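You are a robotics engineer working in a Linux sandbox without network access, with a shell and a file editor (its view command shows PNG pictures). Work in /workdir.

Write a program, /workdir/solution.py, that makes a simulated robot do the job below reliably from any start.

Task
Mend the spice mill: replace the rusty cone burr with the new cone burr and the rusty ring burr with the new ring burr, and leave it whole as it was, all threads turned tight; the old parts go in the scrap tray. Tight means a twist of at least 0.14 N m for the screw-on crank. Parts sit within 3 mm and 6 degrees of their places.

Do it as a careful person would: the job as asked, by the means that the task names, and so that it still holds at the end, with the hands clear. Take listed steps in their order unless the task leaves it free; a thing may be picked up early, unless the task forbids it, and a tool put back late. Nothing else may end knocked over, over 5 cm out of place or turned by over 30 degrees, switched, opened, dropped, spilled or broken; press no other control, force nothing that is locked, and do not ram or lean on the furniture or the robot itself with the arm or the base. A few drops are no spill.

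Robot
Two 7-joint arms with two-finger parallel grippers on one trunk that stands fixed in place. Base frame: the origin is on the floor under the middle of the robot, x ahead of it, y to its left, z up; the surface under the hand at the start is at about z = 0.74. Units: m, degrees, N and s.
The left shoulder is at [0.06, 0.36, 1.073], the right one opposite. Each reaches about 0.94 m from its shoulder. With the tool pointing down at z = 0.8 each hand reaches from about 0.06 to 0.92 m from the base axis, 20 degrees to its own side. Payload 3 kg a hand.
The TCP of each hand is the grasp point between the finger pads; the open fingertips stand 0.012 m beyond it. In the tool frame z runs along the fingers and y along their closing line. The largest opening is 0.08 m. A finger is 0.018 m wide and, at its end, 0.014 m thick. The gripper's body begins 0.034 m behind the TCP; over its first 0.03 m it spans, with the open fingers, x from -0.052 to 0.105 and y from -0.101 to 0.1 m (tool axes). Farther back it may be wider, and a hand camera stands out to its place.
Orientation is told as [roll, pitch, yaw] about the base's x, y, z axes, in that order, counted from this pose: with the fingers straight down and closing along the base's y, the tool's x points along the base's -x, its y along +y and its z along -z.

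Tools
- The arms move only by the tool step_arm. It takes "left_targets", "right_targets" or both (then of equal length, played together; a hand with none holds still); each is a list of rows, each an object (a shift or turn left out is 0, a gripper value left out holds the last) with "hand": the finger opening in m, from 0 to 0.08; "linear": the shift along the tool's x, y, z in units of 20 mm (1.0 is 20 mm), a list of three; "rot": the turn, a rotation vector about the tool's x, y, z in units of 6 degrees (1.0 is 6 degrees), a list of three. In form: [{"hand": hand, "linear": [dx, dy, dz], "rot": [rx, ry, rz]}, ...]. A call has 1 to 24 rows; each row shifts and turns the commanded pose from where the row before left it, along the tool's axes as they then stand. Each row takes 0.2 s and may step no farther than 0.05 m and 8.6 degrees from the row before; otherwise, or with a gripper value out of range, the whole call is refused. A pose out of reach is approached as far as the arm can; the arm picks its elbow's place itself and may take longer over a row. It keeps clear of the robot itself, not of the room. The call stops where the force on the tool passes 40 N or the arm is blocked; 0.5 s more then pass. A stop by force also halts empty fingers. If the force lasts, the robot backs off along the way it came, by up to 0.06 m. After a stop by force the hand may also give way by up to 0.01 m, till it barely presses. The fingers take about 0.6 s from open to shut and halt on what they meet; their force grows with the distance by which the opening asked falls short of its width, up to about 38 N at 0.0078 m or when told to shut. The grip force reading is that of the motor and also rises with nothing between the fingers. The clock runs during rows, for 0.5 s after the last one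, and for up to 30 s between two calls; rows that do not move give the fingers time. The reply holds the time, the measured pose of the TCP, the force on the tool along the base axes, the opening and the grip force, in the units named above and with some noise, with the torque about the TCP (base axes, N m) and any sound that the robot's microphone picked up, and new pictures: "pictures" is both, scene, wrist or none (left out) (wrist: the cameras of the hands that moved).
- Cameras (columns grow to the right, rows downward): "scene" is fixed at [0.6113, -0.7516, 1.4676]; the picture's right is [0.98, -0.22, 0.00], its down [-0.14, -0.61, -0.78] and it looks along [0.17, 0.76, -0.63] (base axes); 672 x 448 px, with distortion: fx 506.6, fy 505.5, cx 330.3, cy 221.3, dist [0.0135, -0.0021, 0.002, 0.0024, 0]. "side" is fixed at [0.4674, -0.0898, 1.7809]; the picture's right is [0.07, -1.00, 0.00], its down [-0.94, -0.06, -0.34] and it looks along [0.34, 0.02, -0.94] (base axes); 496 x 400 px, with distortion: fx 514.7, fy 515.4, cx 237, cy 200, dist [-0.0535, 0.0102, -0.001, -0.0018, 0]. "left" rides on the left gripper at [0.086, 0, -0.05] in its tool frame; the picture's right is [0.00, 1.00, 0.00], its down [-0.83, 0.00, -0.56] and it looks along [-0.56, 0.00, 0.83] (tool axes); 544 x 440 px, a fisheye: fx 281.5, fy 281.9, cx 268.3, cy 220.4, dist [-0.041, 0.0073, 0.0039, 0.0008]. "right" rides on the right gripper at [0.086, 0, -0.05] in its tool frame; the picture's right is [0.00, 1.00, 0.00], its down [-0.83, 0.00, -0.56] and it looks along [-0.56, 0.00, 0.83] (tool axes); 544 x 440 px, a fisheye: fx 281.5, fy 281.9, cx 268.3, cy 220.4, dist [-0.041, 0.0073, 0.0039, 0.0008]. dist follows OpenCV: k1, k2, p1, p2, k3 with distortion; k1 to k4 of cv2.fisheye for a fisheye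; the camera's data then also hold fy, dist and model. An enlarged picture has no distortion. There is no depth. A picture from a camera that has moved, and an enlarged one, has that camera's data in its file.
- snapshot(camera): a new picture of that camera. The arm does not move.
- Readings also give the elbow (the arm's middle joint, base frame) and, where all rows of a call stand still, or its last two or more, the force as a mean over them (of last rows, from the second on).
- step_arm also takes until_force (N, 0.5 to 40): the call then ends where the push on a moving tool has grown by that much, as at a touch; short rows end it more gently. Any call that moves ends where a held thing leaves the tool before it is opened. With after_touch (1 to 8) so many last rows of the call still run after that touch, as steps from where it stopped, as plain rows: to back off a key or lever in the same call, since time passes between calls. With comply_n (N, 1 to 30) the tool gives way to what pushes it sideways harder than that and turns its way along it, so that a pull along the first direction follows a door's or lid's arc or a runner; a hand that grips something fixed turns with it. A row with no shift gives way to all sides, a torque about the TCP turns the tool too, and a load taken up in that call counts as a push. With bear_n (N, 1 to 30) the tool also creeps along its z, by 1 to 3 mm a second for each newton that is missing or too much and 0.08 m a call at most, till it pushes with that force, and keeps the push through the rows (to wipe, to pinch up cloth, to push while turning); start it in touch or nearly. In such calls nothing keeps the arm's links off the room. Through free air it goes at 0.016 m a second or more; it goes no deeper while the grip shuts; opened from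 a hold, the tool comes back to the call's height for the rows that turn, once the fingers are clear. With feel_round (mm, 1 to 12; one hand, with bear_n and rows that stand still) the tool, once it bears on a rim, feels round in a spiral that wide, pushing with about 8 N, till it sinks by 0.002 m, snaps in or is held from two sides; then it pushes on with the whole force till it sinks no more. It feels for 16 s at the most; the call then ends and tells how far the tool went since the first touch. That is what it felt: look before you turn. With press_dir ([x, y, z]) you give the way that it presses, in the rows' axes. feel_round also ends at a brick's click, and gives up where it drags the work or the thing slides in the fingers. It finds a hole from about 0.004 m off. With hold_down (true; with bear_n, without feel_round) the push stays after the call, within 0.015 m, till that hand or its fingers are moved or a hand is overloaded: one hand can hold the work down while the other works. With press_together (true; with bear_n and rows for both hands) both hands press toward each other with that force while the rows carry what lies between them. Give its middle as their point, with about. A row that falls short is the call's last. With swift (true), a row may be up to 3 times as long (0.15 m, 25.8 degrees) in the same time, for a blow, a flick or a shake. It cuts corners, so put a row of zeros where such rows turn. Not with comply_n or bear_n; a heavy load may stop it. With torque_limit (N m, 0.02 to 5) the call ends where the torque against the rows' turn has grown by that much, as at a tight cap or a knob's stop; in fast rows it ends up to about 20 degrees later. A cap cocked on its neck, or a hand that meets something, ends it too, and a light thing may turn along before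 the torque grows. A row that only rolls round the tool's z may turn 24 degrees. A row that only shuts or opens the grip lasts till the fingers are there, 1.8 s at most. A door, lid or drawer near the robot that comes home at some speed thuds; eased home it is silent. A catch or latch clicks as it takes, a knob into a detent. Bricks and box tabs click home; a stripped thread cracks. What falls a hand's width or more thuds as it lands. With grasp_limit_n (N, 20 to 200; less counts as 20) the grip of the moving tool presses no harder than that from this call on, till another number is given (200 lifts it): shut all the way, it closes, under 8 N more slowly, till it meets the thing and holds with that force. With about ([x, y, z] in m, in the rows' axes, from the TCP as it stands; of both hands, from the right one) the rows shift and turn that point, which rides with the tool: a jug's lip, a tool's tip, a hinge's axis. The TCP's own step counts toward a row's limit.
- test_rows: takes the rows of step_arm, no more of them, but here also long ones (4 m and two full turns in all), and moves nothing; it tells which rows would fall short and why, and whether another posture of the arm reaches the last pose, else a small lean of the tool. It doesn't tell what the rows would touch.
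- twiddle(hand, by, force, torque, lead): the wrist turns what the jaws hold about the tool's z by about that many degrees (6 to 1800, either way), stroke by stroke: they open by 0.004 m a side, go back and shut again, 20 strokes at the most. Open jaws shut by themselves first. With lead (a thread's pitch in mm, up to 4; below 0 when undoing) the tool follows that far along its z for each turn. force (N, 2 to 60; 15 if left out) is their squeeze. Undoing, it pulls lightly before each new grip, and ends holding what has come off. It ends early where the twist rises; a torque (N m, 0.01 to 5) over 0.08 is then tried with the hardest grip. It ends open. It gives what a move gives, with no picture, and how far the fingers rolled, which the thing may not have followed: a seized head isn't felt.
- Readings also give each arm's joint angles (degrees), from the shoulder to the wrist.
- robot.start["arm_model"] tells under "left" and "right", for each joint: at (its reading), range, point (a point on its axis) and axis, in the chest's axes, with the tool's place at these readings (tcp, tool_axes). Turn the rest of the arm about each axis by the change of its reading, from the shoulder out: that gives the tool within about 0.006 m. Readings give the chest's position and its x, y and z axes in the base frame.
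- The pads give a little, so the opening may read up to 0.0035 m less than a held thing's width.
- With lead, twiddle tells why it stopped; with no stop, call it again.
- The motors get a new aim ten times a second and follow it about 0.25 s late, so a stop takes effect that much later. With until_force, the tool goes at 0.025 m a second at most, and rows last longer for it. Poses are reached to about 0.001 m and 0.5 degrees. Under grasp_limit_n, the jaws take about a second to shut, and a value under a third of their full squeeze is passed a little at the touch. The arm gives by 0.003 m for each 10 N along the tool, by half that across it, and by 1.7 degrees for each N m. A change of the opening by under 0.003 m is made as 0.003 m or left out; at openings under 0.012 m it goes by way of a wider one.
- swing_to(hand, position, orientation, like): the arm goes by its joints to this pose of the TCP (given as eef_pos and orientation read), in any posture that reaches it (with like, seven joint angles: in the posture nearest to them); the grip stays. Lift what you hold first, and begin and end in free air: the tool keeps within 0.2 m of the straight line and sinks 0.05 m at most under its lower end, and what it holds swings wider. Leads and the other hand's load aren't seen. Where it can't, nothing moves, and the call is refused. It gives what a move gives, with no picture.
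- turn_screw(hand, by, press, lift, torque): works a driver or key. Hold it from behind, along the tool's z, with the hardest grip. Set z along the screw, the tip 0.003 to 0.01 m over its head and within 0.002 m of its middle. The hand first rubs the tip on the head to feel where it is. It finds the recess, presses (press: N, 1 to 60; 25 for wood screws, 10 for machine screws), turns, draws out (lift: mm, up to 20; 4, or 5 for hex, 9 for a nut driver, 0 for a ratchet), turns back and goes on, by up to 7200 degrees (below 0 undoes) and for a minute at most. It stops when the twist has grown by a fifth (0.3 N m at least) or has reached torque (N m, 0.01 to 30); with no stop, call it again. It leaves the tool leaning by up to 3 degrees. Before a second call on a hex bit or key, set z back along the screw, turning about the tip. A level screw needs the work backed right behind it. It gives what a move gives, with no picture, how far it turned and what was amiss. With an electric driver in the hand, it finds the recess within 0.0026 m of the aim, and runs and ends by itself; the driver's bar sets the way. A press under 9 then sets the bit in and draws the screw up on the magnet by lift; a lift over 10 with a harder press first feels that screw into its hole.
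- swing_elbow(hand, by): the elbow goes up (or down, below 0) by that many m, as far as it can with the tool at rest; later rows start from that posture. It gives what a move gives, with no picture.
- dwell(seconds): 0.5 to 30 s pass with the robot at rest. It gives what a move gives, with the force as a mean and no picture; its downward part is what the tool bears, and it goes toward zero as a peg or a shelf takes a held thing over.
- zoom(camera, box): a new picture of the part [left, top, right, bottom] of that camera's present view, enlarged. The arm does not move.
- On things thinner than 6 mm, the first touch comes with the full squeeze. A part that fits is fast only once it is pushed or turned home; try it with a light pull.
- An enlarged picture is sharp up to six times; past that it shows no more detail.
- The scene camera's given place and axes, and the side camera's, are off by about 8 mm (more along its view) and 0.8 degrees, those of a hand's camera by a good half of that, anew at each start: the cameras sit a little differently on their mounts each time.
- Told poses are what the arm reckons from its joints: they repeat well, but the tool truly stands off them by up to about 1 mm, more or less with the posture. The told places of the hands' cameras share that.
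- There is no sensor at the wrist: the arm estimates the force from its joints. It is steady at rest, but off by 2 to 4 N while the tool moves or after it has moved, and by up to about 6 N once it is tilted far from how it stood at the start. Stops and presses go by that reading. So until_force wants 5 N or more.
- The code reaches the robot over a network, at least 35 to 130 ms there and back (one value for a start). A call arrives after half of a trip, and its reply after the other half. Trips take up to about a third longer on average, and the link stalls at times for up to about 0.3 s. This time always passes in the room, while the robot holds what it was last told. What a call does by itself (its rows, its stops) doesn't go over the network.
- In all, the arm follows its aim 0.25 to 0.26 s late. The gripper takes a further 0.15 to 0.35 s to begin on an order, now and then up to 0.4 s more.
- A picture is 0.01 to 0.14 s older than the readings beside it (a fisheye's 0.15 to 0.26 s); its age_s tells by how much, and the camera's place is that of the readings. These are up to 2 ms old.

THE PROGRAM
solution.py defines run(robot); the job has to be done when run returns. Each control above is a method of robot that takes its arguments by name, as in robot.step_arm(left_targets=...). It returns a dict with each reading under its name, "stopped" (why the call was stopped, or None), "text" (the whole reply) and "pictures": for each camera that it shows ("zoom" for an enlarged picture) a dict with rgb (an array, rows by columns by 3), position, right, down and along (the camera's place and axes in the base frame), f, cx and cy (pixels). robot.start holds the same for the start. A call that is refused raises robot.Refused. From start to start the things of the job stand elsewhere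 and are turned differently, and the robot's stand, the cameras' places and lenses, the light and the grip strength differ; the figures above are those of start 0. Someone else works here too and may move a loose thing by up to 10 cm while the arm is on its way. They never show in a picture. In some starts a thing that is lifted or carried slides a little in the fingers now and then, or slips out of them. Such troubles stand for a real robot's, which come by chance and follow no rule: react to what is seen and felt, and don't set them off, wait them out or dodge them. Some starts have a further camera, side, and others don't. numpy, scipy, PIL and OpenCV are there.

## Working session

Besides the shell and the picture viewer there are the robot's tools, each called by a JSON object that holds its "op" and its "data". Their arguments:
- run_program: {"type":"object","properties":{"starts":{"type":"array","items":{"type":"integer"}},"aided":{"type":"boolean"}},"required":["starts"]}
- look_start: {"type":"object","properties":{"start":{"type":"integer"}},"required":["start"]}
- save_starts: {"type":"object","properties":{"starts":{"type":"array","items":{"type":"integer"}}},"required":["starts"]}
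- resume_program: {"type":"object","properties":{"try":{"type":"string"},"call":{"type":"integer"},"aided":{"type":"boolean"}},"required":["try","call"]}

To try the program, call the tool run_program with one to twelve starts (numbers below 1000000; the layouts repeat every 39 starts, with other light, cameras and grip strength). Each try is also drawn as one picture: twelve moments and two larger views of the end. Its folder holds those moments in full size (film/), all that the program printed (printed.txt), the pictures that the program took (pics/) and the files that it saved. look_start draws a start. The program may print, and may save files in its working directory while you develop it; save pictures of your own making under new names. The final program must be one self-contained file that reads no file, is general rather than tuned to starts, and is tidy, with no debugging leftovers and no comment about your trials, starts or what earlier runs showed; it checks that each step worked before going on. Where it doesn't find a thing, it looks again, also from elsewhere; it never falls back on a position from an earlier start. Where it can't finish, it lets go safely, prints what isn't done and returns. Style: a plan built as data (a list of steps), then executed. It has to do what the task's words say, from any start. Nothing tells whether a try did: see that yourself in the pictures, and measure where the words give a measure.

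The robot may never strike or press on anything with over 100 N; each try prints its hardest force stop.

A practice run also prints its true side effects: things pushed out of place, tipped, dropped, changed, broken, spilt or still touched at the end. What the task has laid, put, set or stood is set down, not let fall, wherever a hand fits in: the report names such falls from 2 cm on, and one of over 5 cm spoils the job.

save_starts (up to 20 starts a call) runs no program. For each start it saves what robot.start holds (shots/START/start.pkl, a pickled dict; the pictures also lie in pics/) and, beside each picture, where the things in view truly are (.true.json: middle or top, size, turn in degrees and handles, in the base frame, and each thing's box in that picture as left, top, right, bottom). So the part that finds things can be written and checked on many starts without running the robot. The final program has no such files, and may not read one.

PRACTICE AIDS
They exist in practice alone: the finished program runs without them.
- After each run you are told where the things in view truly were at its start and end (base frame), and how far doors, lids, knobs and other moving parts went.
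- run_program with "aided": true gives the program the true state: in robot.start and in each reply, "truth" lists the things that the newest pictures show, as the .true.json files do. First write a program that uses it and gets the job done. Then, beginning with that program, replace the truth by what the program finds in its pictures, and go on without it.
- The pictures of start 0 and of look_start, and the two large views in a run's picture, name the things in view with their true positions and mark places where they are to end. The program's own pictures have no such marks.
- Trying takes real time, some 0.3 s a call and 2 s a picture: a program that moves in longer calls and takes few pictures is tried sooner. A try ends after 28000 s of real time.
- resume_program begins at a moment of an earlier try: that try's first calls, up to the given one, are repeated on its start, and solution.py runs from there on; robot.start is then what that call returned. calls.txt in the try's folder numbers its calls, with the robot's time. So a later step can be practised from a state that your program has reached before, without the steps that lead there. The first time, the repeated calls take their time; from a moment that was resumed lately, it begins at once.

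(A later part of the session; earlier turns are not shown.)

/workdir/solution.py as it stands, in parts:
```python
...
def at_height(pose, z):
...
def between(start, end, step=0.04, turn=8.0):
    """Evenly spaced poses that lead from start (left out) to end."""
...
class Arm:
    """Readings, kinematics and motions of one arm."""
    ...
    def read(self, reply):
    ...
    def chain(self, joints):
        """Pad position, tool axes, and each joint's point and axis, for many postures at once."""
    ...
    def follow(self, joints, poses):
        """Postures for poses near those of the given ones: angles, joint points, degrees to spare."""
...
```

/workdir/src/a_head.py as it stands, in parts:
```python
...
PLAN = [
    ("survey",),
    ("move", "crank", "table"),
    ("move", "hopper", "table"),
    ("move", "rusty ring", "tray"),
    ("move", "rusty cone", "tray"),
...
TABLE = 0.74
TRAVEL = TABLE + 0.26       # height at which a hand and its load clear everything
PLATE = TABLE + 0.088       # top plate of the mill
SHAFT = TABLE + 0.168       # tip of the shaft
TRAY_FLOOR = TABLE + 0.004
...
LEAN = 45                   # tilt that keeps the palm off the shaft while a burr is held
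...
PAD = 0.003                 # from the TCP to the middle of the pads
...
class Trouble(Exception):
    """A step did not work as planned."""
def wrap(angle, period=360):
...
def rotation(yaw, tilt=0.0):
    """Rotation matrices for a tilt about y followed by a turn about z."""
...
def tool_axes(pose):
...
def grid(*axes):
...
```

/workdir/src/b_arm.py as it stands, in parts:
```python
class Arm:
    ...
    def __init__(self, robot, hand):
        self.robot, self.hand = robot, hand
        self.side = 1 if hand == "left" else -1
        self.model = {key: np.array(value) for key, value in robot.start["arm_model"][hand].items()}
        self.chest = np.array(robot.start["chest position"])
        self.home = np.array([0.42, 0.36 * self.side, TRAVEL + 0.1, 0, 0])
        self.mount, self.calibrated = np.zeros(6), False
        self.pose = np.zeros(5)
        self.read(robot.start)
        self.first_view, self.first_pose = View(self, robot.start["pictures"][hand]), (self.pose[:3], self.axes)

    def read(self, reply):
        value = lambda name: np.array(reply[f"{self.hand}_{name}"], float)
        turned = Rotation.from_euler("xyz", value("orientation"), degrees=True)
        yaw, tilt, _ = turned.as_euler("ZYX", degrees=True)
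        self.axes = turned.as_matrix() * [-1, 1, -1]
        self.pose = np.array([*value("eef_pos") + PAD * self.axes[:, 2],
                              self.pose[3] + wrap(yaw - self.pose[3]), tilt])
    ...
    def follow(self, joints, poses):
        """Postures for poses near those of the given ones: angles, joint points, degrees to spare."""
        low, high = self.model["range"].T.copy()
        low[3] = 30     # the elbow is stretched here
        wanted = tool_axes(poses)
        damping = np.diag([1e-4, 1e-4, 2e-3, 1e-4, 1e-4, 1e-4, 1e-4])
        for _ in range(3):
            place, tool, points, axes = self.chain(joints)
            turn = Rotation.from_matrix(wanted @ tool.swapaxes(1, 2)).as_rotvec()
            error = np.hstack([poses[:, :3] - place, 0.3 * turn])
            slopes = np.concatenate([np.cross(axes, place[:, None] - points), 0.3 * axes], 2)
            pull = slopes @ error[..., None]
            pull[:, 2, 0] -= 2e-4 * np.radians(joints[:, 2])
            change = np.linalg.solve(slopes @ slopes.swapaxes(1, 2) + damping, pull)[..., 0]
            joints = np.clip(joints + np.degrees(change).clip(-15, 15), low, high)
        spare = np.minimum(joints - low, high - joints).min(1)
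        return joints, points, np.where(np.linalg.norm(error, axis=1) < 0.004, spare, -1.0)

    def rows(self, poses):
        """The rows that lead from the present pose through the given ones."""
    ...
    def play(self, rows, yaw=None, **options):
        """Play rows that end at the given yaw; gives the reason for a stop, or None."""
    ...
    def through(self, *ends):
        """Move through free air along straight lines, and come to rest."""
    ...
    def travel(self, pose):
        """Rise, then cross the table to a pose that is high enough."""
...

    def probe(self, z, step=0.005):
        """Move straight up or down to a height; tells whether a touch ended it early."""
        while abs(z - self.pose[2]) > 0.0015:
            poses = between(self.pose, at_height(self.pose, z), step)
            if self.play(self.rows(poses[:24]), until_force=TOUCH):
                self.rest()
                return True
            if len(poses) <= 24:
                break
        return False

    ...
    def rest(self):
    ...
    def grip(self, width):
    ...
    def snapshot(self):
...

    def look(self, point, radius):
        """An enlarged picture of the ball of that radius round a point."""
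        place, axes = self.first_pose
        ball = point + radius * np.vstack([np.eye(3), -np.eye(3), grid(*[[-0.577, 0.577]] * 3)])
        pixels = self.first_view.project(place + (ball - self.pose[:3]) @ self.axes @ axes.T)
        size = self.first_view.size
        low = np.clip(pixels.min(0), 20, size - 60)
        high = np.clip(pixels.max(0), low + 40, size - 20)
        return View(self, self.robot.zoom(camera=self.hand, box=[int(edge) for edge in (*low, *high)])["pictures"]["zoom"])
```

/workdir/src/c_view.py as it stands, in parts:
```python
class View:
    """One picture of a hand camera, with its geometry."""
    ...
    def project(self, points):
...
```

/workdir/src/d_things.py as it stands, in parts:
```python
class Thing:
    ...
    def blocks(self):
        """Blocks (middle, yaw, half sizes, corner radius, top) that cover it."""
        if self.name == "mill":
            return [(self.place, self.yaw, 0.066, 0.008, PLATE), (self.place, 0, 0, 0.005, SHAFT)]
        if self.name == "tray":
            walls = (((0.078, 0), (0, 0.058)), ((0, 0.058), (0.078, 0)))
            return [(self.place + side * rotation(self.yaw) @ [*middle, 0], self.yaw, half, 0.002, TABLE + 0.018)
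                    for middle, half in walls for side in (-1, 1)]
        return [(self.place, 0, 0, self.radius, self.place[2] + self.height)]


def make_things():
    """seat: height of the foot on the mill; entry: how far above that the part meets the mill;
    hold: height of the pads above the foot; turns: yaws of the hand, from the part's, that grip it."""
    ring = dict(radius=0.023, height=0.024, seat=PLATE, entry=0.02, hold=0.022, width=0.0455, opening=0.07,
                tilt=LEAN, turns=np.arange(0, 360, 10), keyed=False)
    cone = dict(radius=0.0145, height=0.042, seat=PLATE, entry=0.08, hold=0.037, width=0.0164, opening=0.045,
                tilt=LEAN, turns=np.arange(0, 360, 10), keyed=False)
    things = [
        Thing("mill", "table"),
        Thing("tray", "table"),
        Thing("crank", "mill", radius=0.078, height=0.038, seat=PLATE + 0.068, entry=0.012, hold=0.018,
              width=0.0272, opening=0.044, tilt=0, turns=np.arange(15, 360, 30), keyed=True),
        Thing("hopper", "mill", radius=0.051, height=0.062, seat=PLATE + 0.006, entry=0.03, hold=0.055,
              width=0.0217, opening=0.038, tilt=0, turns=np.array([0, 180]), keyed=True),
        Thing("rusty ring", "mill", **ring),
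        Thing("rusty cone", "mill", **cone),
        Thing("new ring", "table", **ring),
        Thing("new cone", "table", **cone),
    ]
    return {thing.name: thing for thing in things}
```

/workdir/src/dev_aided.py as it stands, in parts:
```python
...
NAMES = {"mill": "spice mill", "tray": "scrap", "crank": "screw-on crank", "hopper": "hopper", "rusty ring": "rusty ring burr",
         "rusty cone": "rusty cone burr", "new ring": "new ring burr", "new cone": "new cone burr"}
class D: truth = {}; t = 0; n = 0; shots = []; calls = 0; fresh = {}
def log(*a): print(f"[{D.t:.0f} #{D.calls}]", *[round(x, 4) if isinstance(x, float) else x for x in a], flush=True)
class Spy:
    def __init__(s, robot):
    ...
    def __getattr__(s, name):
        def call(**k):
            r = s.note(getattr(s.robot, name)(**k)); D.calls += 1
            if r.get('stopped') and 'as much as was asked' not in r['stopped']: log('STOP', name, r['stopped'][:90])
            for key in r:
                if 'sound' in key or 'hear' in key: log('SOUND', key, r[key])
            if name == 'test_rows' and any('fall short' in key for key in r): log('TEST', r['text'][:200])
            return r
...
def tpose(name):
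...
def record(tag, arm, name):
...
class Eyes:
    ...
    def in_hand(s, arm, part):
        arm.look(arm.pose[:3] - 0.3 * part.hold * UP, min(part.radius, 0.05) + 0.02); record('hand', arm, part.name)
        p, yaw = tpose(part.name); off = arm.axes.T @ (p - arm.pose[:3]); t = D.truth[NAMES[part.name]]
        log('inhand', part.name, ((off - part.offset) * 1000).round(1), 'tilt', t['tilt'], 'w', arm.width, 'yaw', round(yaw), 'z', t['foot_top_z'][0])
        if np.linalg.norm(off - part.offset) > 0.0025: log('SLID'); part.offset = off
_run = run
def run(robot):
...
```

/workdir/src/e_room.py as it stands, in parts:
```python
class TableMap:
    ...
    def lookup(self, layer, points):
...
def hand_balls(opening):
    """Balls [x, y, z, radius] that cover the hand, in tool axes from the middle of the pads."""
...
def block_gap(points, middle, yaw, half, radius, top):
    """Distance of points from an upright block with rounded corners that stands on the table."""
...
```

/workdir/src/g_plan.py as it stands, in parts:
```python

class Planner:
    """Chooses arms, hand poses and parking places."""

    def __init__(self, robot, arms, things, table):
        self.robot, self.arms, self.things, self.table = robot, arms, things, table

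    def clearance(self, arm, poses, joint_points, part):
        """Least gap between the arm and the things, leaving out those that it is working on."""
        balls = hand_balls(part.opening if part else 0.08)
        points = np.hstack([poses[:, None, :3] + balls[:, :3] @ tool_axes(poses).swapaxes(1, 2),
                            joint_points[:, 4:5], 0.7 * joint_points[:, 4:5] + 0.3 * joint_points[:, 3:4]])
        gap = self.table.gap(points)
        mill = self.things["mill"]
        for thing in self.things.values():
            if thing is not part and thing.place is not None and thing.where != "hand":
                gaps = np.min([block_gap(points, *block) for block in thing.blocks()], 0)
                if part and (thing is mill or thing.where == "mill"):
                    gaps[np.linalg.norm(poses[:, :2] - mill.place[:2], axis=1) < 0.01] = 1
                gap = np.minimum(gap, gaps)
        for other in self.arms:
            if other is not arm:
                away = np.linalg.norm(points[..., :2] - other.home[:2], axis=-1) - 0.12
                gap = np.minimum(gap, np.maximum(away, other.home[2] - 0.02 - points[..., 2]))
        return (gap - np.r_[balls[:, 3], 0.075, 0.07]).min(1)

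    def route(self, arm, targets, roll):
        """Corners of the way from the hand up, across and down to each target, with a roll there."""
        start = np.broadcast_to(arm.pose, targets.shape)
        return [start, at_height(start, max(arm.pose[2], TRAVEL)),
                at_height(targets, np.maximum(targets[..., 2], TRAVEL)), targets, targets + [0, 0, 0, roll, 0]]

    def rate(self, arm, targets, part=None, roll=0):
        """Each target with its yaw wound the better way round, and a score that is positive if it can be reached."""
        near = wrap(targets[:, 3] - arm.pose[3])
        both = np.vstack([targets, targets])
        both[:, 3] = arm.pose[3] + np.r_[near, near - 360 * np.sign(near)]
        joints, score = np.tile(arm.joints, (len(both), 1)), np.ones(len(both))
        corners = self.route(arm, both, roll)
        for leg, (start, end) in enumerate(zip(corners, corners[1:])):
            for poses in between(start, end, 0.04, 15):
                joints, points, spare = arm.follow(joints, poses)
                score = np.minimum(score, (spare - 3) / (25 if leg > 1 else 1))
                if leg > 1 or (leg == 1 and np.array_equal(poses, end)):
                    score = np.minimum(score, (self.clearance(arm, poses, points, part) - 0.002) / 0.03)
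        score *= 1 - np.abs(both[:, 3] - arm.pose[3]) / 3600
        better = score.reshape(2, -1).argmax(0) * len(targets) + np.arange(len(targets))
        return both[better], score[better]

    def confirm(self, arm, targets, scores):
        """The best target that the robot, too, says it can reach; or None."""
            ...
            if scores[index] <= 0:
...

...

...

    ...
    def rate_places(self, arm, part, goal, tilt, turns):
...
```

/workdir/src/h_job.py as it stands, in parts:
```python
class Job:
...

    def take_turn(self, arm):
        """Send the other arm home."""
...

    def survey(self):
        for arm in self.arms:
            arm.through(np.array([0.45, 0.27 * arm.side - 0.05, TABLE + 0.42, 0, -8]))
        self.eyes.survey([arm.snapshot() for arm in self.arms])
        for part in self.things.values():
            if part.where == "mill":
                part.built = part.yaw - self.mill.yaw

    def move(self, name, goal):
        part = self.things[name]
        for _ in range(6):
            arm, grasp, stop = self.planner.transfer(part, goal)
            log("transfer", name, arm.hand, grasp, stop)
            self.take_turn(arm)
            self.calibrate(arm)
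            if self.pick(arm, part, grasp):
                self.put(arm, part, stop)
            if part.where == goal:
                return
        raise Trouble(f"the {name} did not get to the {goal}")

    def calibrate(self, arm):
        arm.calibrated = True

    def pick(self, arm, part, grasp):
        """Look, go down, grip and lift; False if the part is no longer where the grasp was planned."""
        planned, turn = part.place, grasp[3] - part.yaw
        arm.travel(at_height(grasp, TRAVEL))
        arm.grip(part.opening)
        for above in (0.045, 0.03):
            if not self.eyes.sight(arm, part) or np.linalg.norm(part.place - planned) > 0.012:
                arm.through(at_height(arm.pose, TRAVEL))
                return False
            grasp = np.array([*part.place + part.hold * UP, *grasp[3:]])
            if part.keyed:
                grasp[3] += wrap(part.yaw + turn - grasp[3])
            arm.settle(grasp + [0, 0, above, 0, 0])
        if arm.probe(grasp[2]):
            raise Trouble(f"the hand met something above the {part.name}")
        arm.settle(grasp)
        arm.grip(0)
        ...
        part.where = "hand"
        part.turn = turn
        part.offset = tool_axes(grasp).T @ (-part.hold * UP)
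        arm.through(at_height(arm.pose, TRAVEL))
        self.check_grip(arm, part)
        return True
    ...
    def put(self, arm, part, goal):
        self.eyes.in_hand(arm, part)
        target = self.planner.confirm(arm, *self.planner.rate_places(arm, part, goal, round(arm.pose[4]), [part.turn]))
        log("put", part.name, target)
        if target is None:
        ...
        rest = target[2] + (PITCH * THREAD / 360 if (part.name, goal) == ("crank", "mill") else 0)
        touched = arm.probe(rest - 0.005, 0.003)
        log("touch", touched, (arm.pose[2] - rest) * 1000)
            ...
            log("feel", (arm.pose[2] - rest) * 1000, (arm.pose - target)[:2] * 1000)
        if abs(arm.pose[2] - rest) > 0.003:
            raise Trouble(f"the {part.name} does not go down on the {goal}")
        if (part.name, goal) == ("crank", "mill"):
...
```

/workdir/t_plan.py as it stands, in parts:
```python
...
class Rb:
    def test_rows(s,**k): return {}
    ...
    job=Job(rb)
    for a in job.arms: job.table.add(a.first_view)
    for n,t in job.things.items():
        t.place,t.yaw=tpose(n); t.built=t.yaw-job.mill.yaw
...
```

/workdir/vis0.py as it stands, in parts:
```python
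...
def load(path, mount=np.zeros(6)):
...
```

```bash
cd /workdir && grep -H -E "SLID|MOVED|SOUND|feel|not in view|tilt ([2-9]|[1-9][0-9]) " runs/013_*/printed.txt | sed 's/runs.013_//; s/.printed.txt//' | cut -c1-150; grep -h "touch" runs/013_*/printed.txt | awk '{print $4,$5}' | tr '\n' ';'; python3 mont.py m1.png 3 600 runs/013_start5/film/*11*.png $(ls runs/013_start17/pics/*zoom.png | tail -3) 2>&1 | tail -1; ls runs/013_start5/film
```

```text
start0:[138 #79] SLID
start13:[126 #79] SLID
start17:[128 #81] inhand crank [-1.1  0.2 10.6] tilt 8 w 0.0268 yaw 194 z 0.97
start17:[128 #81] SLID
start17:[133 #85] inhand crank [ 0.9  0.3 -0.4] tilt 8 w 0.0268 yaw 194 z 0.791
start2:[390 #306] inhand crank [0.3 0.3 2.4] tilt 4 w 0.0267 yaw 10 z 0.98
start2:[392 #308] inhand crank [-0.3 -0.1  2. ] tilt 4 w 0.0267 yaw 10 z 0.946
start6:[137 #84] SLID
True -0.3006;True -0.6;True -0.3287;True -0.0632;True -0.8213;True 0.0713;False 0.0;True 0.7;True -1.3999;True -0.2;True 0.4824;True -0.051;True -0.3999;True 1.2001;True -0.125;True -1.5;True 0.3;True -0.2213;True 0.2935;True 0.5787;True 0.2787;True 0.2;True -0.5;True 0.0;True 0.9;True -0.1999;True 0.0;True 0.1001;False -3.6958;True 0.8;True -0.4;True -0.0213;True -0.325;True -0.3176;True -0.225;True 0.5;True 1.0;True -0.6999;True 0.0;True 0.2861;True -0.625;True -0.5064;True 0.3001;True -1.2;True 0.0;True -0.1287;True -0.1102;True -0.225;True 0.9;True 0.4;True 0.475;True 4.8676;True -0.5002;True 0.2;True 0.3639;True -0.0065;True 0.1787;True 0.0676;True 0.1602;True -0.5287;True 0.3;True 0.9001;True 0.5824;True 0.6;True 0.0002;True 0.3824;True 0.2787;00_0s.png
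01_17s.png
02_39s.png
03_57s.png
04_75s.png
05_91s.png
06_119s.png
07_141s.png
08_168s.png
09_198s.png
10_243s.png
11_258s.png
```

```bash
cd /workdir && for s in 0 13 6; do grep -B2 -A2 SLID runs/013_start$s/printed.txt | cut -c1-120; done; python3 mont.py m1.png 3 560 runs/013_start5/film/11_258s.png runs/013_start7/film/11*.png runs/013_start13/film/11*.png $(ls runs/013_start17/pics/*zoom.png | tail -3)
```

```text
[136 #76] pull False 5.1999
[138 #79] inhand crank [-0.4 -0.1 -2.9] tilt 0 w 0.0267 yaw 215 z 0.985
[138 #79] SLID
[138 #80] put crank [  0.52   -0.105   0.758 180.      0.   ]
[141 #82] inhand crank [0.1 0.  0.1] tilt 0 w 0.0267 yaw 195 z 0.985
[123 #76] pull False 6.1
[126 #79] inhand crank [0.6 0.4 2.4] tilt 0 w 0.0266 yaw 227 z 0.98
[126 #79] SLID
[126 #80] put crank [  0.555  -0.35    0.758 180.      0.   ]
[129 #82] inhand crank [-0.5  0.2 -0.9] tilt 0 w 0.0266 yaw 195 z 0.981
[134 #82] put crank [  0.73   -0.42    0.758 120.      0.   ]
[137 #84] inhand crank [ 0.4 -0.4 -2.6] tilt 0 w 0.0272 yaw 112 z 0.983
[137 #84] SLID
[142 #88] inhand crank [ 0.   0.2 -0.6] tilt 0 w 0.0272 yaw 112 z 0.79
[148 #92] touch True -0.5002
```

View /workdir/m1.png

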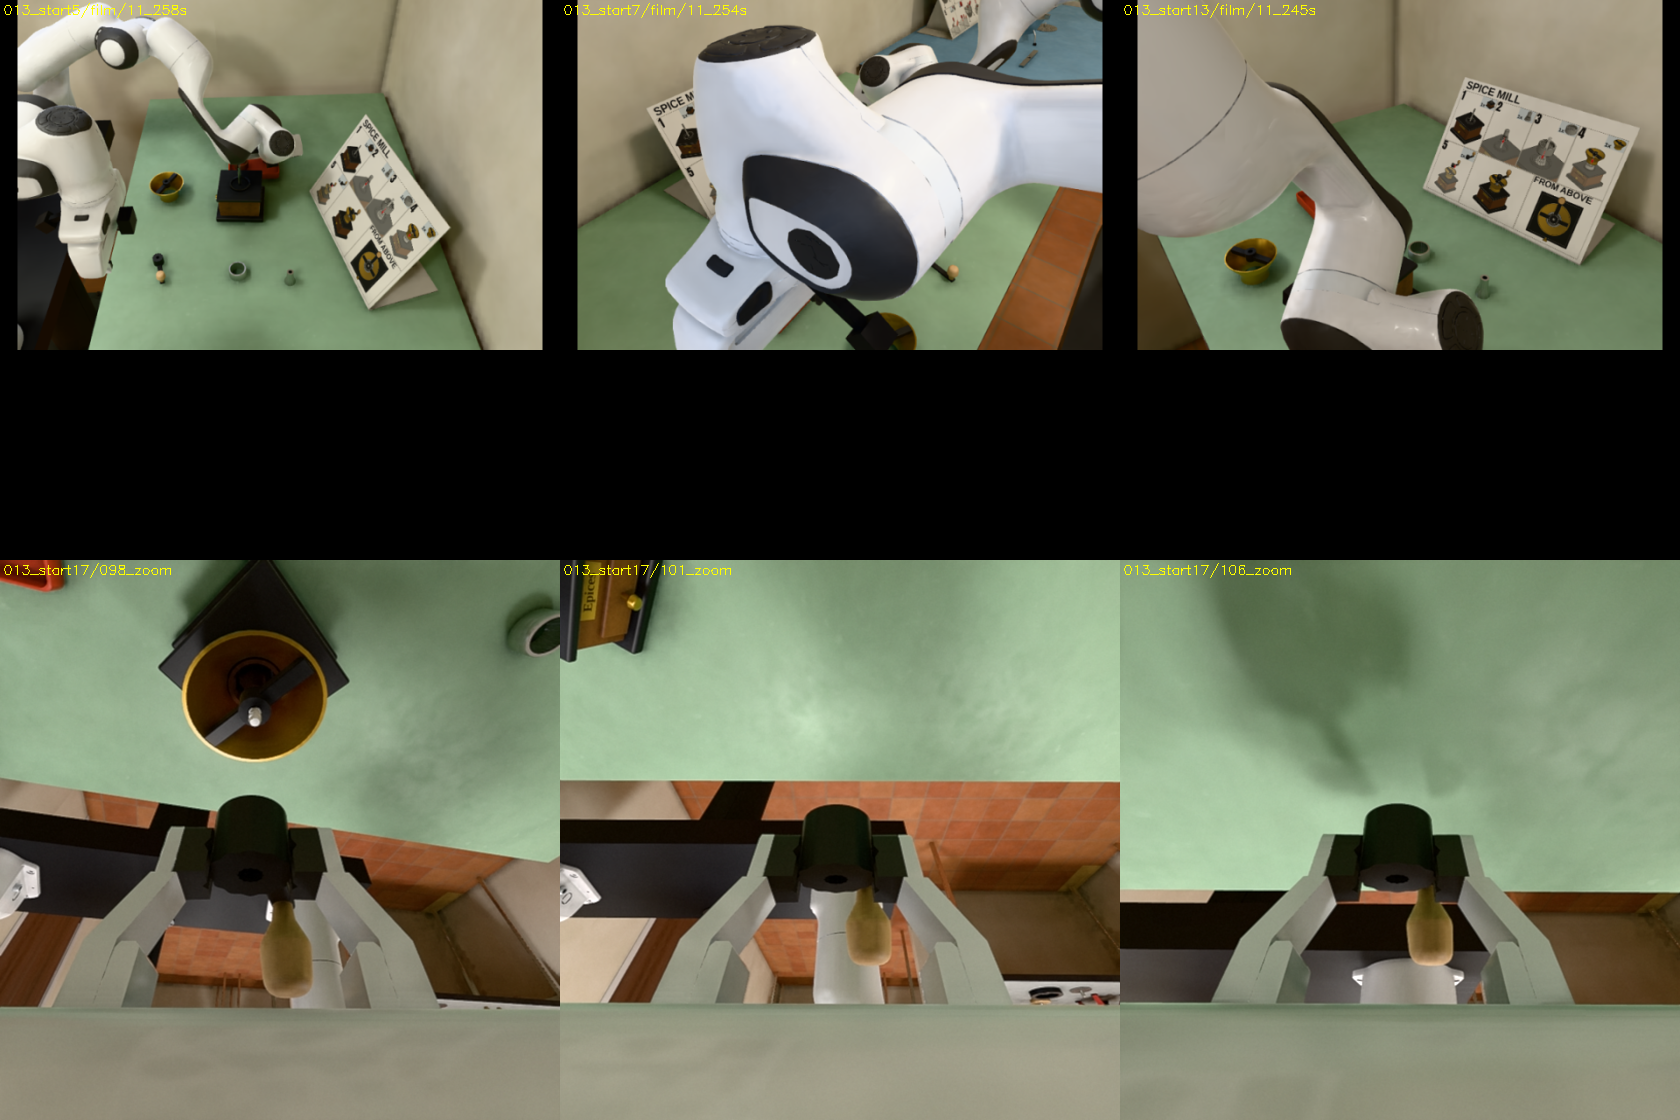

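```bash
cd /workdir && cat > /tmp/t.py <<'EOF'
exec(open('/workdir/solution.py').read())
class Rb: pass
rb=Rb(); rb.start=pickle.load(open('/workdir/shots/5/start.pkl','rb'))
a=Arm(rb,'left'); q=a.joints[None]
e=np.array([0.715,0.238,0.786,-80,45])
for p in between(a.pose,at_height(e,1.0))+between(at_height(e,1.0),e): q,pts,sp=a.follow(q,p[None])
_,_,pts,ax=a.chain(q)
d=np.array([0.635,0.054,0.908])-pts[0,4]
print(q,pts[0,3],pts[0,4],'axis6',ax[0,5],'axis5',ax[0,4],'along6',d@ax[0,5],'along5',d@ax[0,4],'third',d@np.cross(ax[0,4],ax[0,5]))
EOF
python3 /tmp/t.py; grep -h "joint 1" runs/013_start4/printed.txt | head -1; python3 - <<'EOF'
import pickle
for s in (0,2):
    S=pickle.load(open(f'/workdir/runs/013_start{s}/shots.pkl','rb')); print(len(S))
EOF
ls runs/013_start0/pics | grep -c png; ls runs/013_start0/pics | head -12;  python3 mont.py m1.png 4 440 runs/013_start0/pics/00[0-9]_{left,right}.png 2>/dev/null
```

```text
[[ 20.7217  58.4369  -0.006   72.1629 -38.223   79.285  -41.6295]] [0.3522 0.2496 1.1682] [0.6751 0.1274 0.981 ] axis6 [0.6546 0.5924 0.4697] axis5 [-0.7102  0.2686  0.6508] along6 -0.1040743039654577 along5 -0.038724887516295006 third -0.0018074333919744238
[228 #167] TEST left hand would fall short: row 16, 17, 18 (row 16: joint 1 at its end (1 is at the shoulder); short by 0.018 m and 3.0 degrees; no clear posture reaches the last pose from here)
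66
66
71
000_left.json
000_left.png
000_right.json
000_right.png
000_scene.json
000_scene.png
000_side.json
000_side.png
003_right.json
003_right.png
004_left.json
004_left.png
```

```bash
cd /workdir && python3 - <<'EOF'
import re
p='src/b_arm.py'; s=open(p).read()
s=s.replace("""        self.home = np.array([0.42, 0.36 * self.side, TRAVEL + 0.1, 0, 0])
        self.mount, self.calibrated = np.zeros(6), False
""","""        self.mount = np.zeros(6)
""")
s=s.replace("""(self.pose[:3], self.axes)

""","""(self.pose[:3], self.axes)
        self.home = np.array([0.44, 0.4 * self.side, TRAVEL + 0.1, 0, 0])
        joints = self.joints[None]
        for pose in between(self.pose, self.home, 0.01):
            joints = self.follow(joints, pose[None])[0]
        self.home_joints = joints[0]

""",1)
s=s.replace('''"""Postures for poses near those of the given ones: angles, joint points, degrees to spare."""''','''"""Postures for poses near those of the given ones, and the degrees that their joints have to spare."""''')
s=s.replace("return joints, points, np.where","return joints, np.where")
s=s.replace('''    def probe(self''','''    def go_home(self):
        """Rise, draw back, and swing into the resting posture."""
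        if np.abs(self.joints - self.home_joints).max() < 10:
            return
        self.through(at_height(self.pose, max(self.pose[2], TRAVEL)))
        self.play(self.rows(between(self.pose, self.pose + (self.home - self.pose) * [0.3, 0.3, 0.7, 0, 0])))
        reply = self.robot.swing_to(hand=self.hand, position=(self.home[:3] + PAD * UP).tolist(),
                                    orientation=[0, 0, 0], like=self.home_joints.tolist())
        self.pose[3] = 0
        self.read(reply)
        if reply["stopped"]:
            raise Trouble(f"the {self.hand} arm was stopped: {reply['stopped']}")

    def probe(self''',1)
open(p,'w').write(s)

open('src/g_plan.py','w').write('''

class Planner:
    """Chooses arms, hand poses and parking places."""

    def __init__(self, robot, arms, things, table):
        self.robot, self.arms, self.things, self.table = robot, arms, things, table

    def clearance(self, arm, joints, part):
        """Least gap between the arm and the things, leaving out those that it is working on."""
        place, tool, joint_points, joint_axes = arm.chain(joints)
        balls = hand_balls(part.opening if part else 0.08)
        forearm = [joint_points[:, 4] * (1 - back) + joint_points[:, 3] * back + side * joint_axes[:, 5]
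                   for back in (0, 0.3) for side in (-0.06, 0.06)]
        points = np.hstack([place[:, None] + balls[:, :3] @ tool.swapaxes(1, 2), np.stack(forearm, 1)])
        radii = np.r_[balls[:, 3], [0.065] * len(forearm)]
        gap = self.table.gap(points) - radii
        mill = self.things["mill"]
        at_mill = np.linalg.norm(place[:, :2] - mill.place[:2], axis=1) < 0.01
        for thing in self.things.values():
            if thing is not part and thing.place is not None and thing.where != "hand":
                gaps = np.min([block_gap(points, *block) for block in thing.blocks()], 0) - radii
                if part and (thing is mill or thing.where == "mill"):
                    gaps[at_mill] = 1
                gap = np.minimum(gap, gaps * (2.5 if thing.name == "tray" else 1))
        for other in self.arms:
            if other is not arm:
                away = np.linalg.norm(points[..., :2] - other.home[:2], axis=-1) - 0.12
                gap = np.minimum(gap, np.maximum(away, other.home[2] - 0.02 - points[..., 2]) - radii)
        return gap.min(1)

    def route(self, start, targets, roll=0):
        """Corners of the way up, across and down to each target, with a roll there."""
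        start = np.broadcast_to(start, targets.shape)
        return [start, *(at_height(pose, np.maximum(pose[..., 2], TRAVEL)) for pose in (start, targets)),
                targets, targets + [0, 0, 0, roll, 0]]

    def rate(self, arm, targets, part=None, roll=0, from_home=False):
        """Each target with its yaw wound the better way round, and a score that is positive if it can be reached."""
        start, joints = (arm.home, arm.home_joints) if from_home else (arm.pose, arm.joints)
        near = wrap(targets[:, 3] - start[3])
        both = np.vstack([targets, targets])
        both[:, 3] = start[3] + np.r_[near, near - 360 * np.sign(near)]
        joints, score = np.tile(joints, (len(both), 1)), np.ones(len(both))
        corners = self.route(start, both, roll)
        for leg in range(1, len(corners)):
            for poses in between(corners[leg - 1], corners[leg], 0.04, 15):
                joints, spare = arm.follow(joints, poses)
                score = np.minimum(score, (spare - 3) / (25 if leg > 2 else 1))
                if leg > 2:
                    score = np.minimum(score, (self.clearance(arm, joints, part) - 0.002) / 0.03)
        score *= 1 - np.abs(both[:, 3] - start[3]) / 3600
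        better = score.reshape(2, -1).argmax(0) * len(targets) + np.arange(len(targets))
        return both[better], score[better]

    def choose(self, arm, targets, merits, part=None, roll=0):
        """The best target that the robot, too, says it can reach, if need be by way of home; or None."""
        for other in self.arms:
            if other is not arm:
                other.go_home()
        enough = 0.6 * np.minimum(self.rate(arm, targets, part, roll, from_home=True)[1], merits).max()
        for least in (max(enough, 0), 0):
            wound, scores = self.rate(arm, targets, part, roll)
            scores = np.minimum(scores, merits)
            for _ in range(6):
                if scores.max() <= least:
                    break
                target = wound[scores.argmax()]
                corners = self.route(arm.pose, target)
                poses = [*np.linspace(corners[1], corners[2], 18), target]
                reply = self.robot.test_rows(**{f"{arm.hand}_targets": arm.rows(poses)})
                if not any("fall short" in key for key in reply):
                    return target
                scores[(np.abs(wound - target) < [0.05, 0.05, 1, 25, 90]).all(1)] = 0
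            arm.go_home()
        return None

    def free_spots(self, part, count=12):
        """Bare places on the table for a part, well away from everything else yet near the mill."""
        spots = grid(np.arange(0.38, 0.74, 0.035), np.arange(-0.56, 0.43, 0.035), [TABLE])
        room = self.table.lookup(self.table.to_taken, spots) + 0.05
        for thing in self.things.values():
            if thing.place is not None:
                room = np.minimum(room, np.min([block_gap(spots, *block) for block in thing.blocks()], 0))
        room -= part.radius
        merit = np.minimum(room, 0.12) - 0.15 * np.linalg.norm(spots - self.things["mill"].place, axis=1)
        return spots[[index for index in np.argsort(-merit) if room[index] > 0.03][:count]]

    def tray_spots(self, part):
        tray = self.things["tray"]
        spots = tray.place + grid([-0.04, 0, 0.04], [-0.018, 0, 0.018], [TRAY_FLOOR - TABLE]) @ rotation(tray.yaw).T
        for other in self.things.values():
            if other.where == "tray" and other is not part:
                spots = spots[np.linalg.norm(spots - other.place, axis=1) > part.radius + other.radius + 0.015]
        return spots

    def places(self, part, goal, tilt, turns):
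        """Hand poses that put a part, held at one of the turns, down at a goal; their merits; the roll needed there."""
        mill = self.things["mill"]
        if goal == "mill":
            spots = [at_height(mill.place, part.seat)]
            yaws = mill.yaw + part.built + np.asarray(turns) if part.keyed else part.turns
        else:
            spots = self.tray_spots(part) if goal == "tray" else self.free_spots(part)
            yaws = np.arange(0, 360, 20 if tilt else 60)
        if not len(spots):
            raise Trouble(f"there is no room for the {part.name}")
        targets = np.array([[*spot + part.hold * UP, yaw, tilt] for spot in spots for yaw in yaws])
        merits = np.linspace(0.9, 0.7 if goal == "table" else 0.9, len(targets)) + 0.1 * (goal != "table")
        return targets, merits, -150 if (part.name, goal) == ("crank", "mill") else 0

    def transfer(self, part, goal):
        """Arm, grasp and next stop for a part: the goal if one arm can do it well, else a place on the way."""
        ways = [(goal, part.tilt, 1.0)]
        if goal != "table":
            ways += [("table", tilt, 0.2) for tilt in {part.tilt, part.tilt if part.where == "mill" else 0}]
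        options = []
        for arm in self.arms:
            for stop, tilt, worth in ways:
                grasps = np.array([[*part.place + part.hold * UP, part.yaw + turn, tilt] for turn in part.turns])
                scores = self.rate(arm, grasps, part, from_home=True)[1]
                if scores.max() > 0:
                    targets, merits, roll = self.places(part, stop, tilt, part.turns)
                    merits = np.minimum(merits, self.rate(arm, targets, part, roll, from_home=True)[1])
                    merits = merits if part.keyed and stop == "mill" else merits.max()
                    at_work = np.linalg.norm(arm.pose[:3] - arm.home[:3]) > 0.05
                    value = np.minimum(scores, merits).max() * worth * (1.1 if at_work else 1)
                    options.append((value, arm, grasps, merits, stop))
        for value, arm, grasps, merits, stop in sorted(options, key=lambda option: -option[0]):
            grasp = self.choose(arm, grasps, merits, part) if value > 0 else None
            if grasp is not None:
                return arm, grasp, stop
        raise Trouble(f"no arm can take the {part.name}")

    def viewpoint(self, arm, point, turn, tilt, height, aside=0.0):
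        """A hand pose that shows a point from a height, drawn towards the shoulder as far as need be; or None."""
        outward = point[:2] - arm.model["point"][0, :2]
        yaw = np.degrees(np.arctan2(outward[1], outward[0])) - arm.side * turn
        pose = np.array([*point + rotation(yaw) @ [0, aside, 0], yaw, tilt])
        poses = at_height(pose, height) - np.outer(np.arange(7) * 0.025, [*outward / np.linalg.norm(outward), 0, 0, 0])
        poses = poses[[arm.shows(pose, point) for pose in poses]]
        return self.choose(arm, poses, np.linspace(0.4, 0.2, len(poses))) if len(poses) else None
''')
p='src/b_arm.py'; s=open(p).read()
a=s.index('    def look(self')
s=s[:a]+'''    def pixels(self, pose, points):
        """Where points would lie in the camera's picture with the hand at a pose."""
        place, axes = self.first_pose
        return self.first_view.project(place + (points - pose[:3]) @ tool_axes(pose) @ axes.T)

    def shows(self, pose, point):
        """Whether the camera would have a point well in view, clear of the fingers."""
        column, row = self.pixels(pose, point) / self.first_view.size
        return 0.2 < column < 0.8 and 0.15 < row < 0.6

    def look(self, point, radius):
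        """An enlarged picture of the ball of that radius round a point."""
        pixels = self.pixels(self.pose, point + radius * np.vstack([np.eye(3), -np.eye(3), grid(*[[-0.57, 0.57]] * 3)]))
        size = self.first_view.size
        low = np.clip(pixels.min(0), 20, size - 60)
        box = [int(edge) for edge in (*low, *np.clip(pixels.max(0), low + 40, size - 20))]
        return View(self, self.robot.zoom(camera=self.hand, box=box)["pictures"]["zoom"])
'''
open(p,'w').write(s)

p='src/a_head.py'; s=open(p).read()
s=s.replace('''    ("survey",),
''','''    ("survey",),
    ("calibrate", "left"),
    ("calibrate", "right"),
''').replace('''UP = np''','''# turn from the arm's heading, tilt, height of the hand, shift to its side
CALIBRATION_VIEWS = [(0, 0, TRAVEL + 0.12, 0), (0, 0, TRAVEL, 0.05), (80, 0, TRAVEL, -0.04),
                     (160, 0, TRAVEL + 0.02, 0), (170, LEAN, TRAVEL, 0.04), (100, LEAN, TRAVEL + 0.04, -0.03)]
UP = np''')
open(p,'w').write(s)

p='src/h_job.py'; s=open(p).read()
a=s.index('    def take_turn'); b=s.index('    def pick(')
s=s[:a]+'''    def survey(self):
        for arm in self.arms:
            arm.through(np.array([0.45, 0.27 * arm.side - 0.05, TABLE + 0.42, 0, -8]))
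        self.eyes.survey([arm.snapshot() for arm in self.arms])
        for part in self.things.values():
            if part.where == "mill":
                part.built = part.yaw - self.mill.yaw

    def calibrate(self, hand):
        arm, hopper = self.arms[hand == "left"], self.things["hopper"]
        rim = hopper.place + 0.0545 * UP
        for view in CALIBRATION_VIEWS:
            pose = self.planner.viewpoint(arm, rim, *view)
            log("view", hand, view, pose)
            if pose is not None:
                arm.travel(pose)
                arm.look(rim, 0.07); record("calib", arm, "hopper")

    def move(self, name, goal):
        part = self.things[name]
        for _ in range(7):
            arm, grasp, stop = self.planner.transfer(part, goal)
            log("transfer", name, arm.hand, grasp, stop, arm.joints)
            try:
                if self.pick(arm, part, grasp):
                    self.put(arm, part, stop)
            except Trouble as trouble:
                log("TROUBLE", trouble)
                self.recover(arm, part)
            if part.where == goal:
                return
        raise Trouble(f"the {name} did not get to the {goal}")

    def recover(self, arm, part):
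        """After a mishap: put down what is still held, or find where it has got to."""
        arm.rest()
        if part.where == "hand" and abs(arm.width - part.width) < 0.003:
            arm.through(at_height(arm.pose, TRAVEL))
            self.put(arm, part, "table")
        else:
            arm.grip(part.opening)
            arm.through(at_height(arm.pose, TRAVEL))
            self.eyes.find(arm, part)

'''+s[b:]
s=s.replace("""        target = self.planner.confirm(arm, *self.planner.rate_places(arm, part, goal, round(arm.pose[4]), [part.turn]))
""","""        targets, merits, roll = self.planner.places(part, goal, part.upright, [part.turn])
        target = self.planner.choose(arm, targets, merits, part, roll)
""").replace("part.turn = turn\n","part.turn, part.upright = turn, grasp[4]\n")
s=s.replace("""        if abs(arm.pose[2] - rest) > 0.003:
            raise""","""        if abs(arm.pose[2] - rest) > (0.003 if goal == "mill" else 0.012):
            raise""").replace('touched = arm.probe(rest - 0.005, 0.003)','touched = arm.probe(rest - (0.005 if goal == "mill" else 0.012), 0.003)')
s=s.replace("""        part.offset = tool_axes(grasp).T @ (-part.hold * UP)
""","""        part.offset = tool_axes(grasp).T @ (-part.hold * UP)
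        log("lift", part.name, arm.joints)
""")
open(p,'w').write(s)

p='src/dev_aided.py'; s=open(p).read()
s=s.replace('''def log(*a): print(f"[{D.t:.0f} #{D.calls}]", *[round(x, 4) if isinstance(x, float) else x for x in a], flush=True)''','''def log(*a):
    with open('log.txt', 'a') as f: print(f"[{D.t:.0f} #{D.calls}]", *[round(x, 4) if isinstance(x, float) else x for x in a], file=f)''')
s=s.replace("""            for key in r:
                if 'sound' in key or 'hear' in key: log('SOUND', key, r[key])
""","""            for l in r.get('text', '').split('\\n'):
                if name != 'test_rows' and l and not l.startswith(('left_', 'right_', 'chest', 'time', 'left joints', 'right joints', 'stopped', 'stops so', 'the right tool went', 'the left tool went')) and name not in ('zoom', 'snapshot'): log('NOTE', l[:150])
""").replace("log('TEST', r['text'][:200])","log('TEST', r['text'][:5], r['text'][r['text'].find('('):][:100])")
s=s.replace("""_run = run""","""    def find(s, arm, part):
        arm.snapshot(); record('lost', arm, part.name)
        if NAMES[part.name] not in D.fresh: arm.note = arm.robot.snapshot(camera='scene'); record('extra', arm, part.name)
        p, yaw = tpose(part.name); t = D.truth[NAMES[part.name]]; log('LOST', part.name, t, 'hand', arm.pose)
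        arm.look(p, 0.08); record('lostzoom', arm, part.name)
        if t['tilt'] > 8: raise Trouble('fell over')
        part.place, part.yaw = p, yaw
        part.where = 'mill' if p[2] > 0.8 else 'tray' if p[2] > 0.742 else 'table'
_run = run""")
s=s.replace("if np.linalg.norm(off - part.offset) > 0.0025: log('SLID'); part.offset = off","if np.linalg.norm(off - part.offset) > 0.0025 and t['tilt'] < 2: log('SLID'); part.offset = off")
open(p,'w').write(s)
p='t_plan.py'; s=open(p).read()
a=s.index("    for a in job.arms:\n        q=")
s=s[:a]+'''    def home(a): a.joints=a.home_joints.copy(); a.pose=a.home.copy()
    Arm.go_home=home
    for a in job.arms: home(a)
    out=[]; t0=time.time()
    for _,name,goal in PLAN[3:]:
        part=job.things[name]
        for k in range(3):
            try: arm,grasp,stop=job.planner.transfer(part,goal)
            except Trouble as e: out.append('FAIL '+name); break
            g=job.planner.rate(arm,grasp[None],part)[1][0]
            T,M,roll=job.planner.places(part,stop,grasp[4],[grasp[3]-part.yaw]); T,S=job.planner.rate(arm,T,part,roll); S=np.minimum(S,M); i=S.argmax()
            part.yaw=T[i,3]-(grasp[3]-part.yaw); part.place=T[i,:3]-part.hold*UP; part.where=stop
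            out.append(f"{name[:1]+name.split()[-1][:2]}:{arm.hand[0].upper()} {g:.1f}/{S[i]:.1f}"+(f"@{part.place[0]:.2f},{part.place[1]:.2f}" if stop=='table' else ''))
            if stop==goal: break
        if name=='crank' and goal=='table': out.append(''.join(a.hand[0]+''.join('-' if job.planner.viewpoint(a,job.mill.place*[1,1,0]+[0,0,0.8885],*v) is None else '+' for v in CALIBRATION_VIEWS) for a in job.arms))
    print(s,' | '.join(out),f'{time.time()-t0:.0f}s',flush=True)
'''
open(p,'w').write(s)
EOF
sed -i 's/turns=np.arange(15, 360, 30)/turns=np.array([75, 105, 255, 285])/' src/d_things.py
./build.sh a_head.py b_arm.py c_view.py d_things.py e_room.py g_plan.py h_job.py dev_aided.py; export OMP_NUM_THREADS=1; (python3 t_plan.py 0 1 2 3 4 5 6 7 8 9 > /tmp/a.txt &  python3 t_plan.py 10 11 12 13 14 15 16 17 18 19 > /tmp/b.txt; wait); cat /tmp/a.txt /tmp/b.txt | sed 's/@[-0-9.,]*//g; s/ 1.0\/[01].[09]//g'
```

```text
776 ../solution.py
0 ccr:R 0.9/0.9 | r+++++-l+-+-+- | hho:R 0.9/0.9 | rri:L 0.9/1.0 | rco:L 0.9/0.8 | nco:R | nri:R 0.9/1.0 | hho:R | ccr:R 7s
1 ccr:R | r++++--l+++++- | hho:R | rri:L | rco:L 0.8/0.8 | nco:R | nri:R | hho:R | ccr:R 7s
2 ccr:R | r++++--l+++++- | hho:R | rri:L | rco:L 1.0/0.6 | nco:R | nri:R | hho:R | ccr:R 7s
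3 ccr:R | r+++++-l+++++- | hho:R | rri:L | rco:L 1.0/0.8 | nco:R | nri:R 0.1/0.9 | nri:R | hho:R | ccr:R 8s
4 ccr:R | r+++++-l+++++- | hho:R | rri:L | rco:L 1.0/0.6 | nco:R | nri:R | hho:R | ccr:R 1.0/0.8 8s
5 ccr:R | r+++++-l+++++- | hho:R | rri:L | rco:L 1.0/0.3 | nco:R | nri:R | hho:L 0.9/1.0 | ccr:R 8s
6 ccr:R | r+++++-l+++++- | hho:R | rri:L | rco:L 1.0/0.8 | nco:R | nri:R | hho:R | ccr:R 7s
7 ccr:R | r+++++-l+++++- | hho:R | rri:L | rco:L 0.8/0.8 | nco:R | nri:R | hho:R | ccr:R 0.9/0.7 6s
8 ccr:R | r+++++-l+++++- | hho:R | rri:L | rco:L 0.8/0.8 | nco:L 0.0/1.0 | nri:R | hho:R | ccr:R 6s
9 ccr:R | r+++++-l+++++- | hho:R | rri:L | rco:L 1.0/0.6 | nco:R | nri:R | hho:R | ccr:R 7s
10 ccr:R 0.9/0.9 | r+++++-l+-+-+- | hho:R | rri:L 0.9/1.0 | rco:L 0.9/0.8 | nco:R | nri:R | hho:R | ccr:R 7s
11 ccr:R | r++++--l+++++- | hho:R 0.9/0.9 | rri:L | rco:L 1.0/0.8 | nco:R | nri:R | hho:R | ccr:R 0.8/0.9 8s
12 ccr:R | r+++++-l+++++- | hho:L | rri:L | rco:L 1.0/0.8 | nco:R | nri:R | hho:L 0.9/1.0 | ccr:R 8s
13 ccr:R | r++++--l+++++- | hho:R | rri:L | rco:L 1.0/0.8 | nco:R | nri:L 0.9/1.0 | hho:R | ccr:R 7s
14 ccr:L 0.7/0.9 | r+++++-l+++++- | hho:L 0.7/0.9 | rri:L | rco:L 1.0/0.8 | nco:R | nri:R | hho:L 1.0/0.7 | ccr:L 1.0/0.7 7s
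15 ccr:R | r++++--l+++++- | hho:R | rri:L | rco:L 1.0/0.8 | nco:R | nri:R | hho:R | ccr:R 7s
16 ccr:R 1.0/0.8 | r++++--l+++++- | hho:R 1.0/0.8 | rri:L 1.0/0.8 | rco:L 1.0/0.8 | nco:R 0.6/1.0 | nri:R | hho:R | ccr:R 8s
17 ccr:R 1.0/0.8 | r++++--l+++++- | hho:R | rri:L | rco:L 1.0/0.8 | nco:R | nri:R | hho:R | ccr:R 6s
18 ccr:R | r++++--l+++++- | hho:R 1.0/0.8 | rri:L | rco:L 1.0/0.8 | nco:R | nri:R | hho:R 0.8/1.0 | ccr:L 7s
19 ccr:R | r+++++-l+++++- | hho:R | rri:L | rco:L 0.8/0.8 | nco:R | nri:R | hho:R | ccr:R 0.9/0.6 6s
```

```bash
cd /workdir && python3 - <<'EOF'
p='src/g_plan.py'; s=open(p).read()
s=s.replace("""ways += [("table", tilt, 0.2) for tilt in {part.tilt, part.tilt if part.where == "mill" else 0}]""",
"""tilts = {part.tilt} if part.where == "mill" else {0, part.tilt / 2, part.tilt}
            ways += [("table", tilt, 0.25) for tilt in tilts]""")
s=s.replace("rotation(yaw) @ [0, aside, 0]","rotation(yaw) @ [0.05 * tilt / LEAN, aside, 0]")
open(p,'w').write(s)
p='src/d_things.py'; s=open(p).read()
s=s.replace("""return [(self.place, self.yaw, 0.066, 0.008, PLATE), (self.place, 0, 0, 0.005, SHAFT)]""",
"""return [(self.place, self.yaw, 0.066, 0.008, TABLE + 0.05), (self.place, self.yaw, 0.06, 0.003, PLATE),
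                    (self.place, 0, 0, 0.005, SHAFT)]""")
open(p,'w').write(s)
EOF
./build.sh a_head.py b_arm.py c_view.py d_things.py e_room.py g_plan.py h_job.py dev_aided.py; export OMP_NUM_THREADS=1; (python3 t_plan.py 0 1 3 > /tmp/a.txt &  python3 t_plan.py 8 11 16 > /tmp/b.txt; wait); cat /tmp/a.txt /tmp/b.txt | sed 's/@[-0-9.,]*//g; s/ 1.0\/[01].[09]//g'
```

```text
778 ../solution.py
0 ccr:R 0.9/0.9 | r++++++l+-+-++ | hho:R 0.9/0.9 | rri:L 0.9/1.0 | rco:L 0.9/0.8 | nco:R | nri:R | hho:R | ccr:R 7s
1 ccr:R | r++++-+l++++++ | hho:R | rri:L | rco:L 0.8/0.8 | nco:R | nri:R | hho:R | ccr:R 8s
3 ccr:R | r++++++l++++++ | hho:R | rri:L | rco:L 1.0/0.8 | nco:R | nri:R 0.3/0.9 | nri:R | hho:R | ccr:R 9s
8 ccr:R | r++++++l++++++ | hho:R | rri:L | rco:L 0.8/0.8 | nco:L 0.2/0.9 | nco:R | nri:R | hho:R | ccr:R 10s
11 ccr:R | r++++-+l++++++ | hho:R 0.9/0.9 | rri:L | rco:L 1.0/0.8 | nco:R | nri:R | hho:R | ccr:R 0.8/0.9 8s
16 ccr:R 1.0/0.8 | r++++-+l++++++ | hho:R 1.0/0.8 | rri:L | rco:L 1.0/0.8 | nco:R 0.6/1.0 | nri:R | hho:R | ccr:R 8s
```

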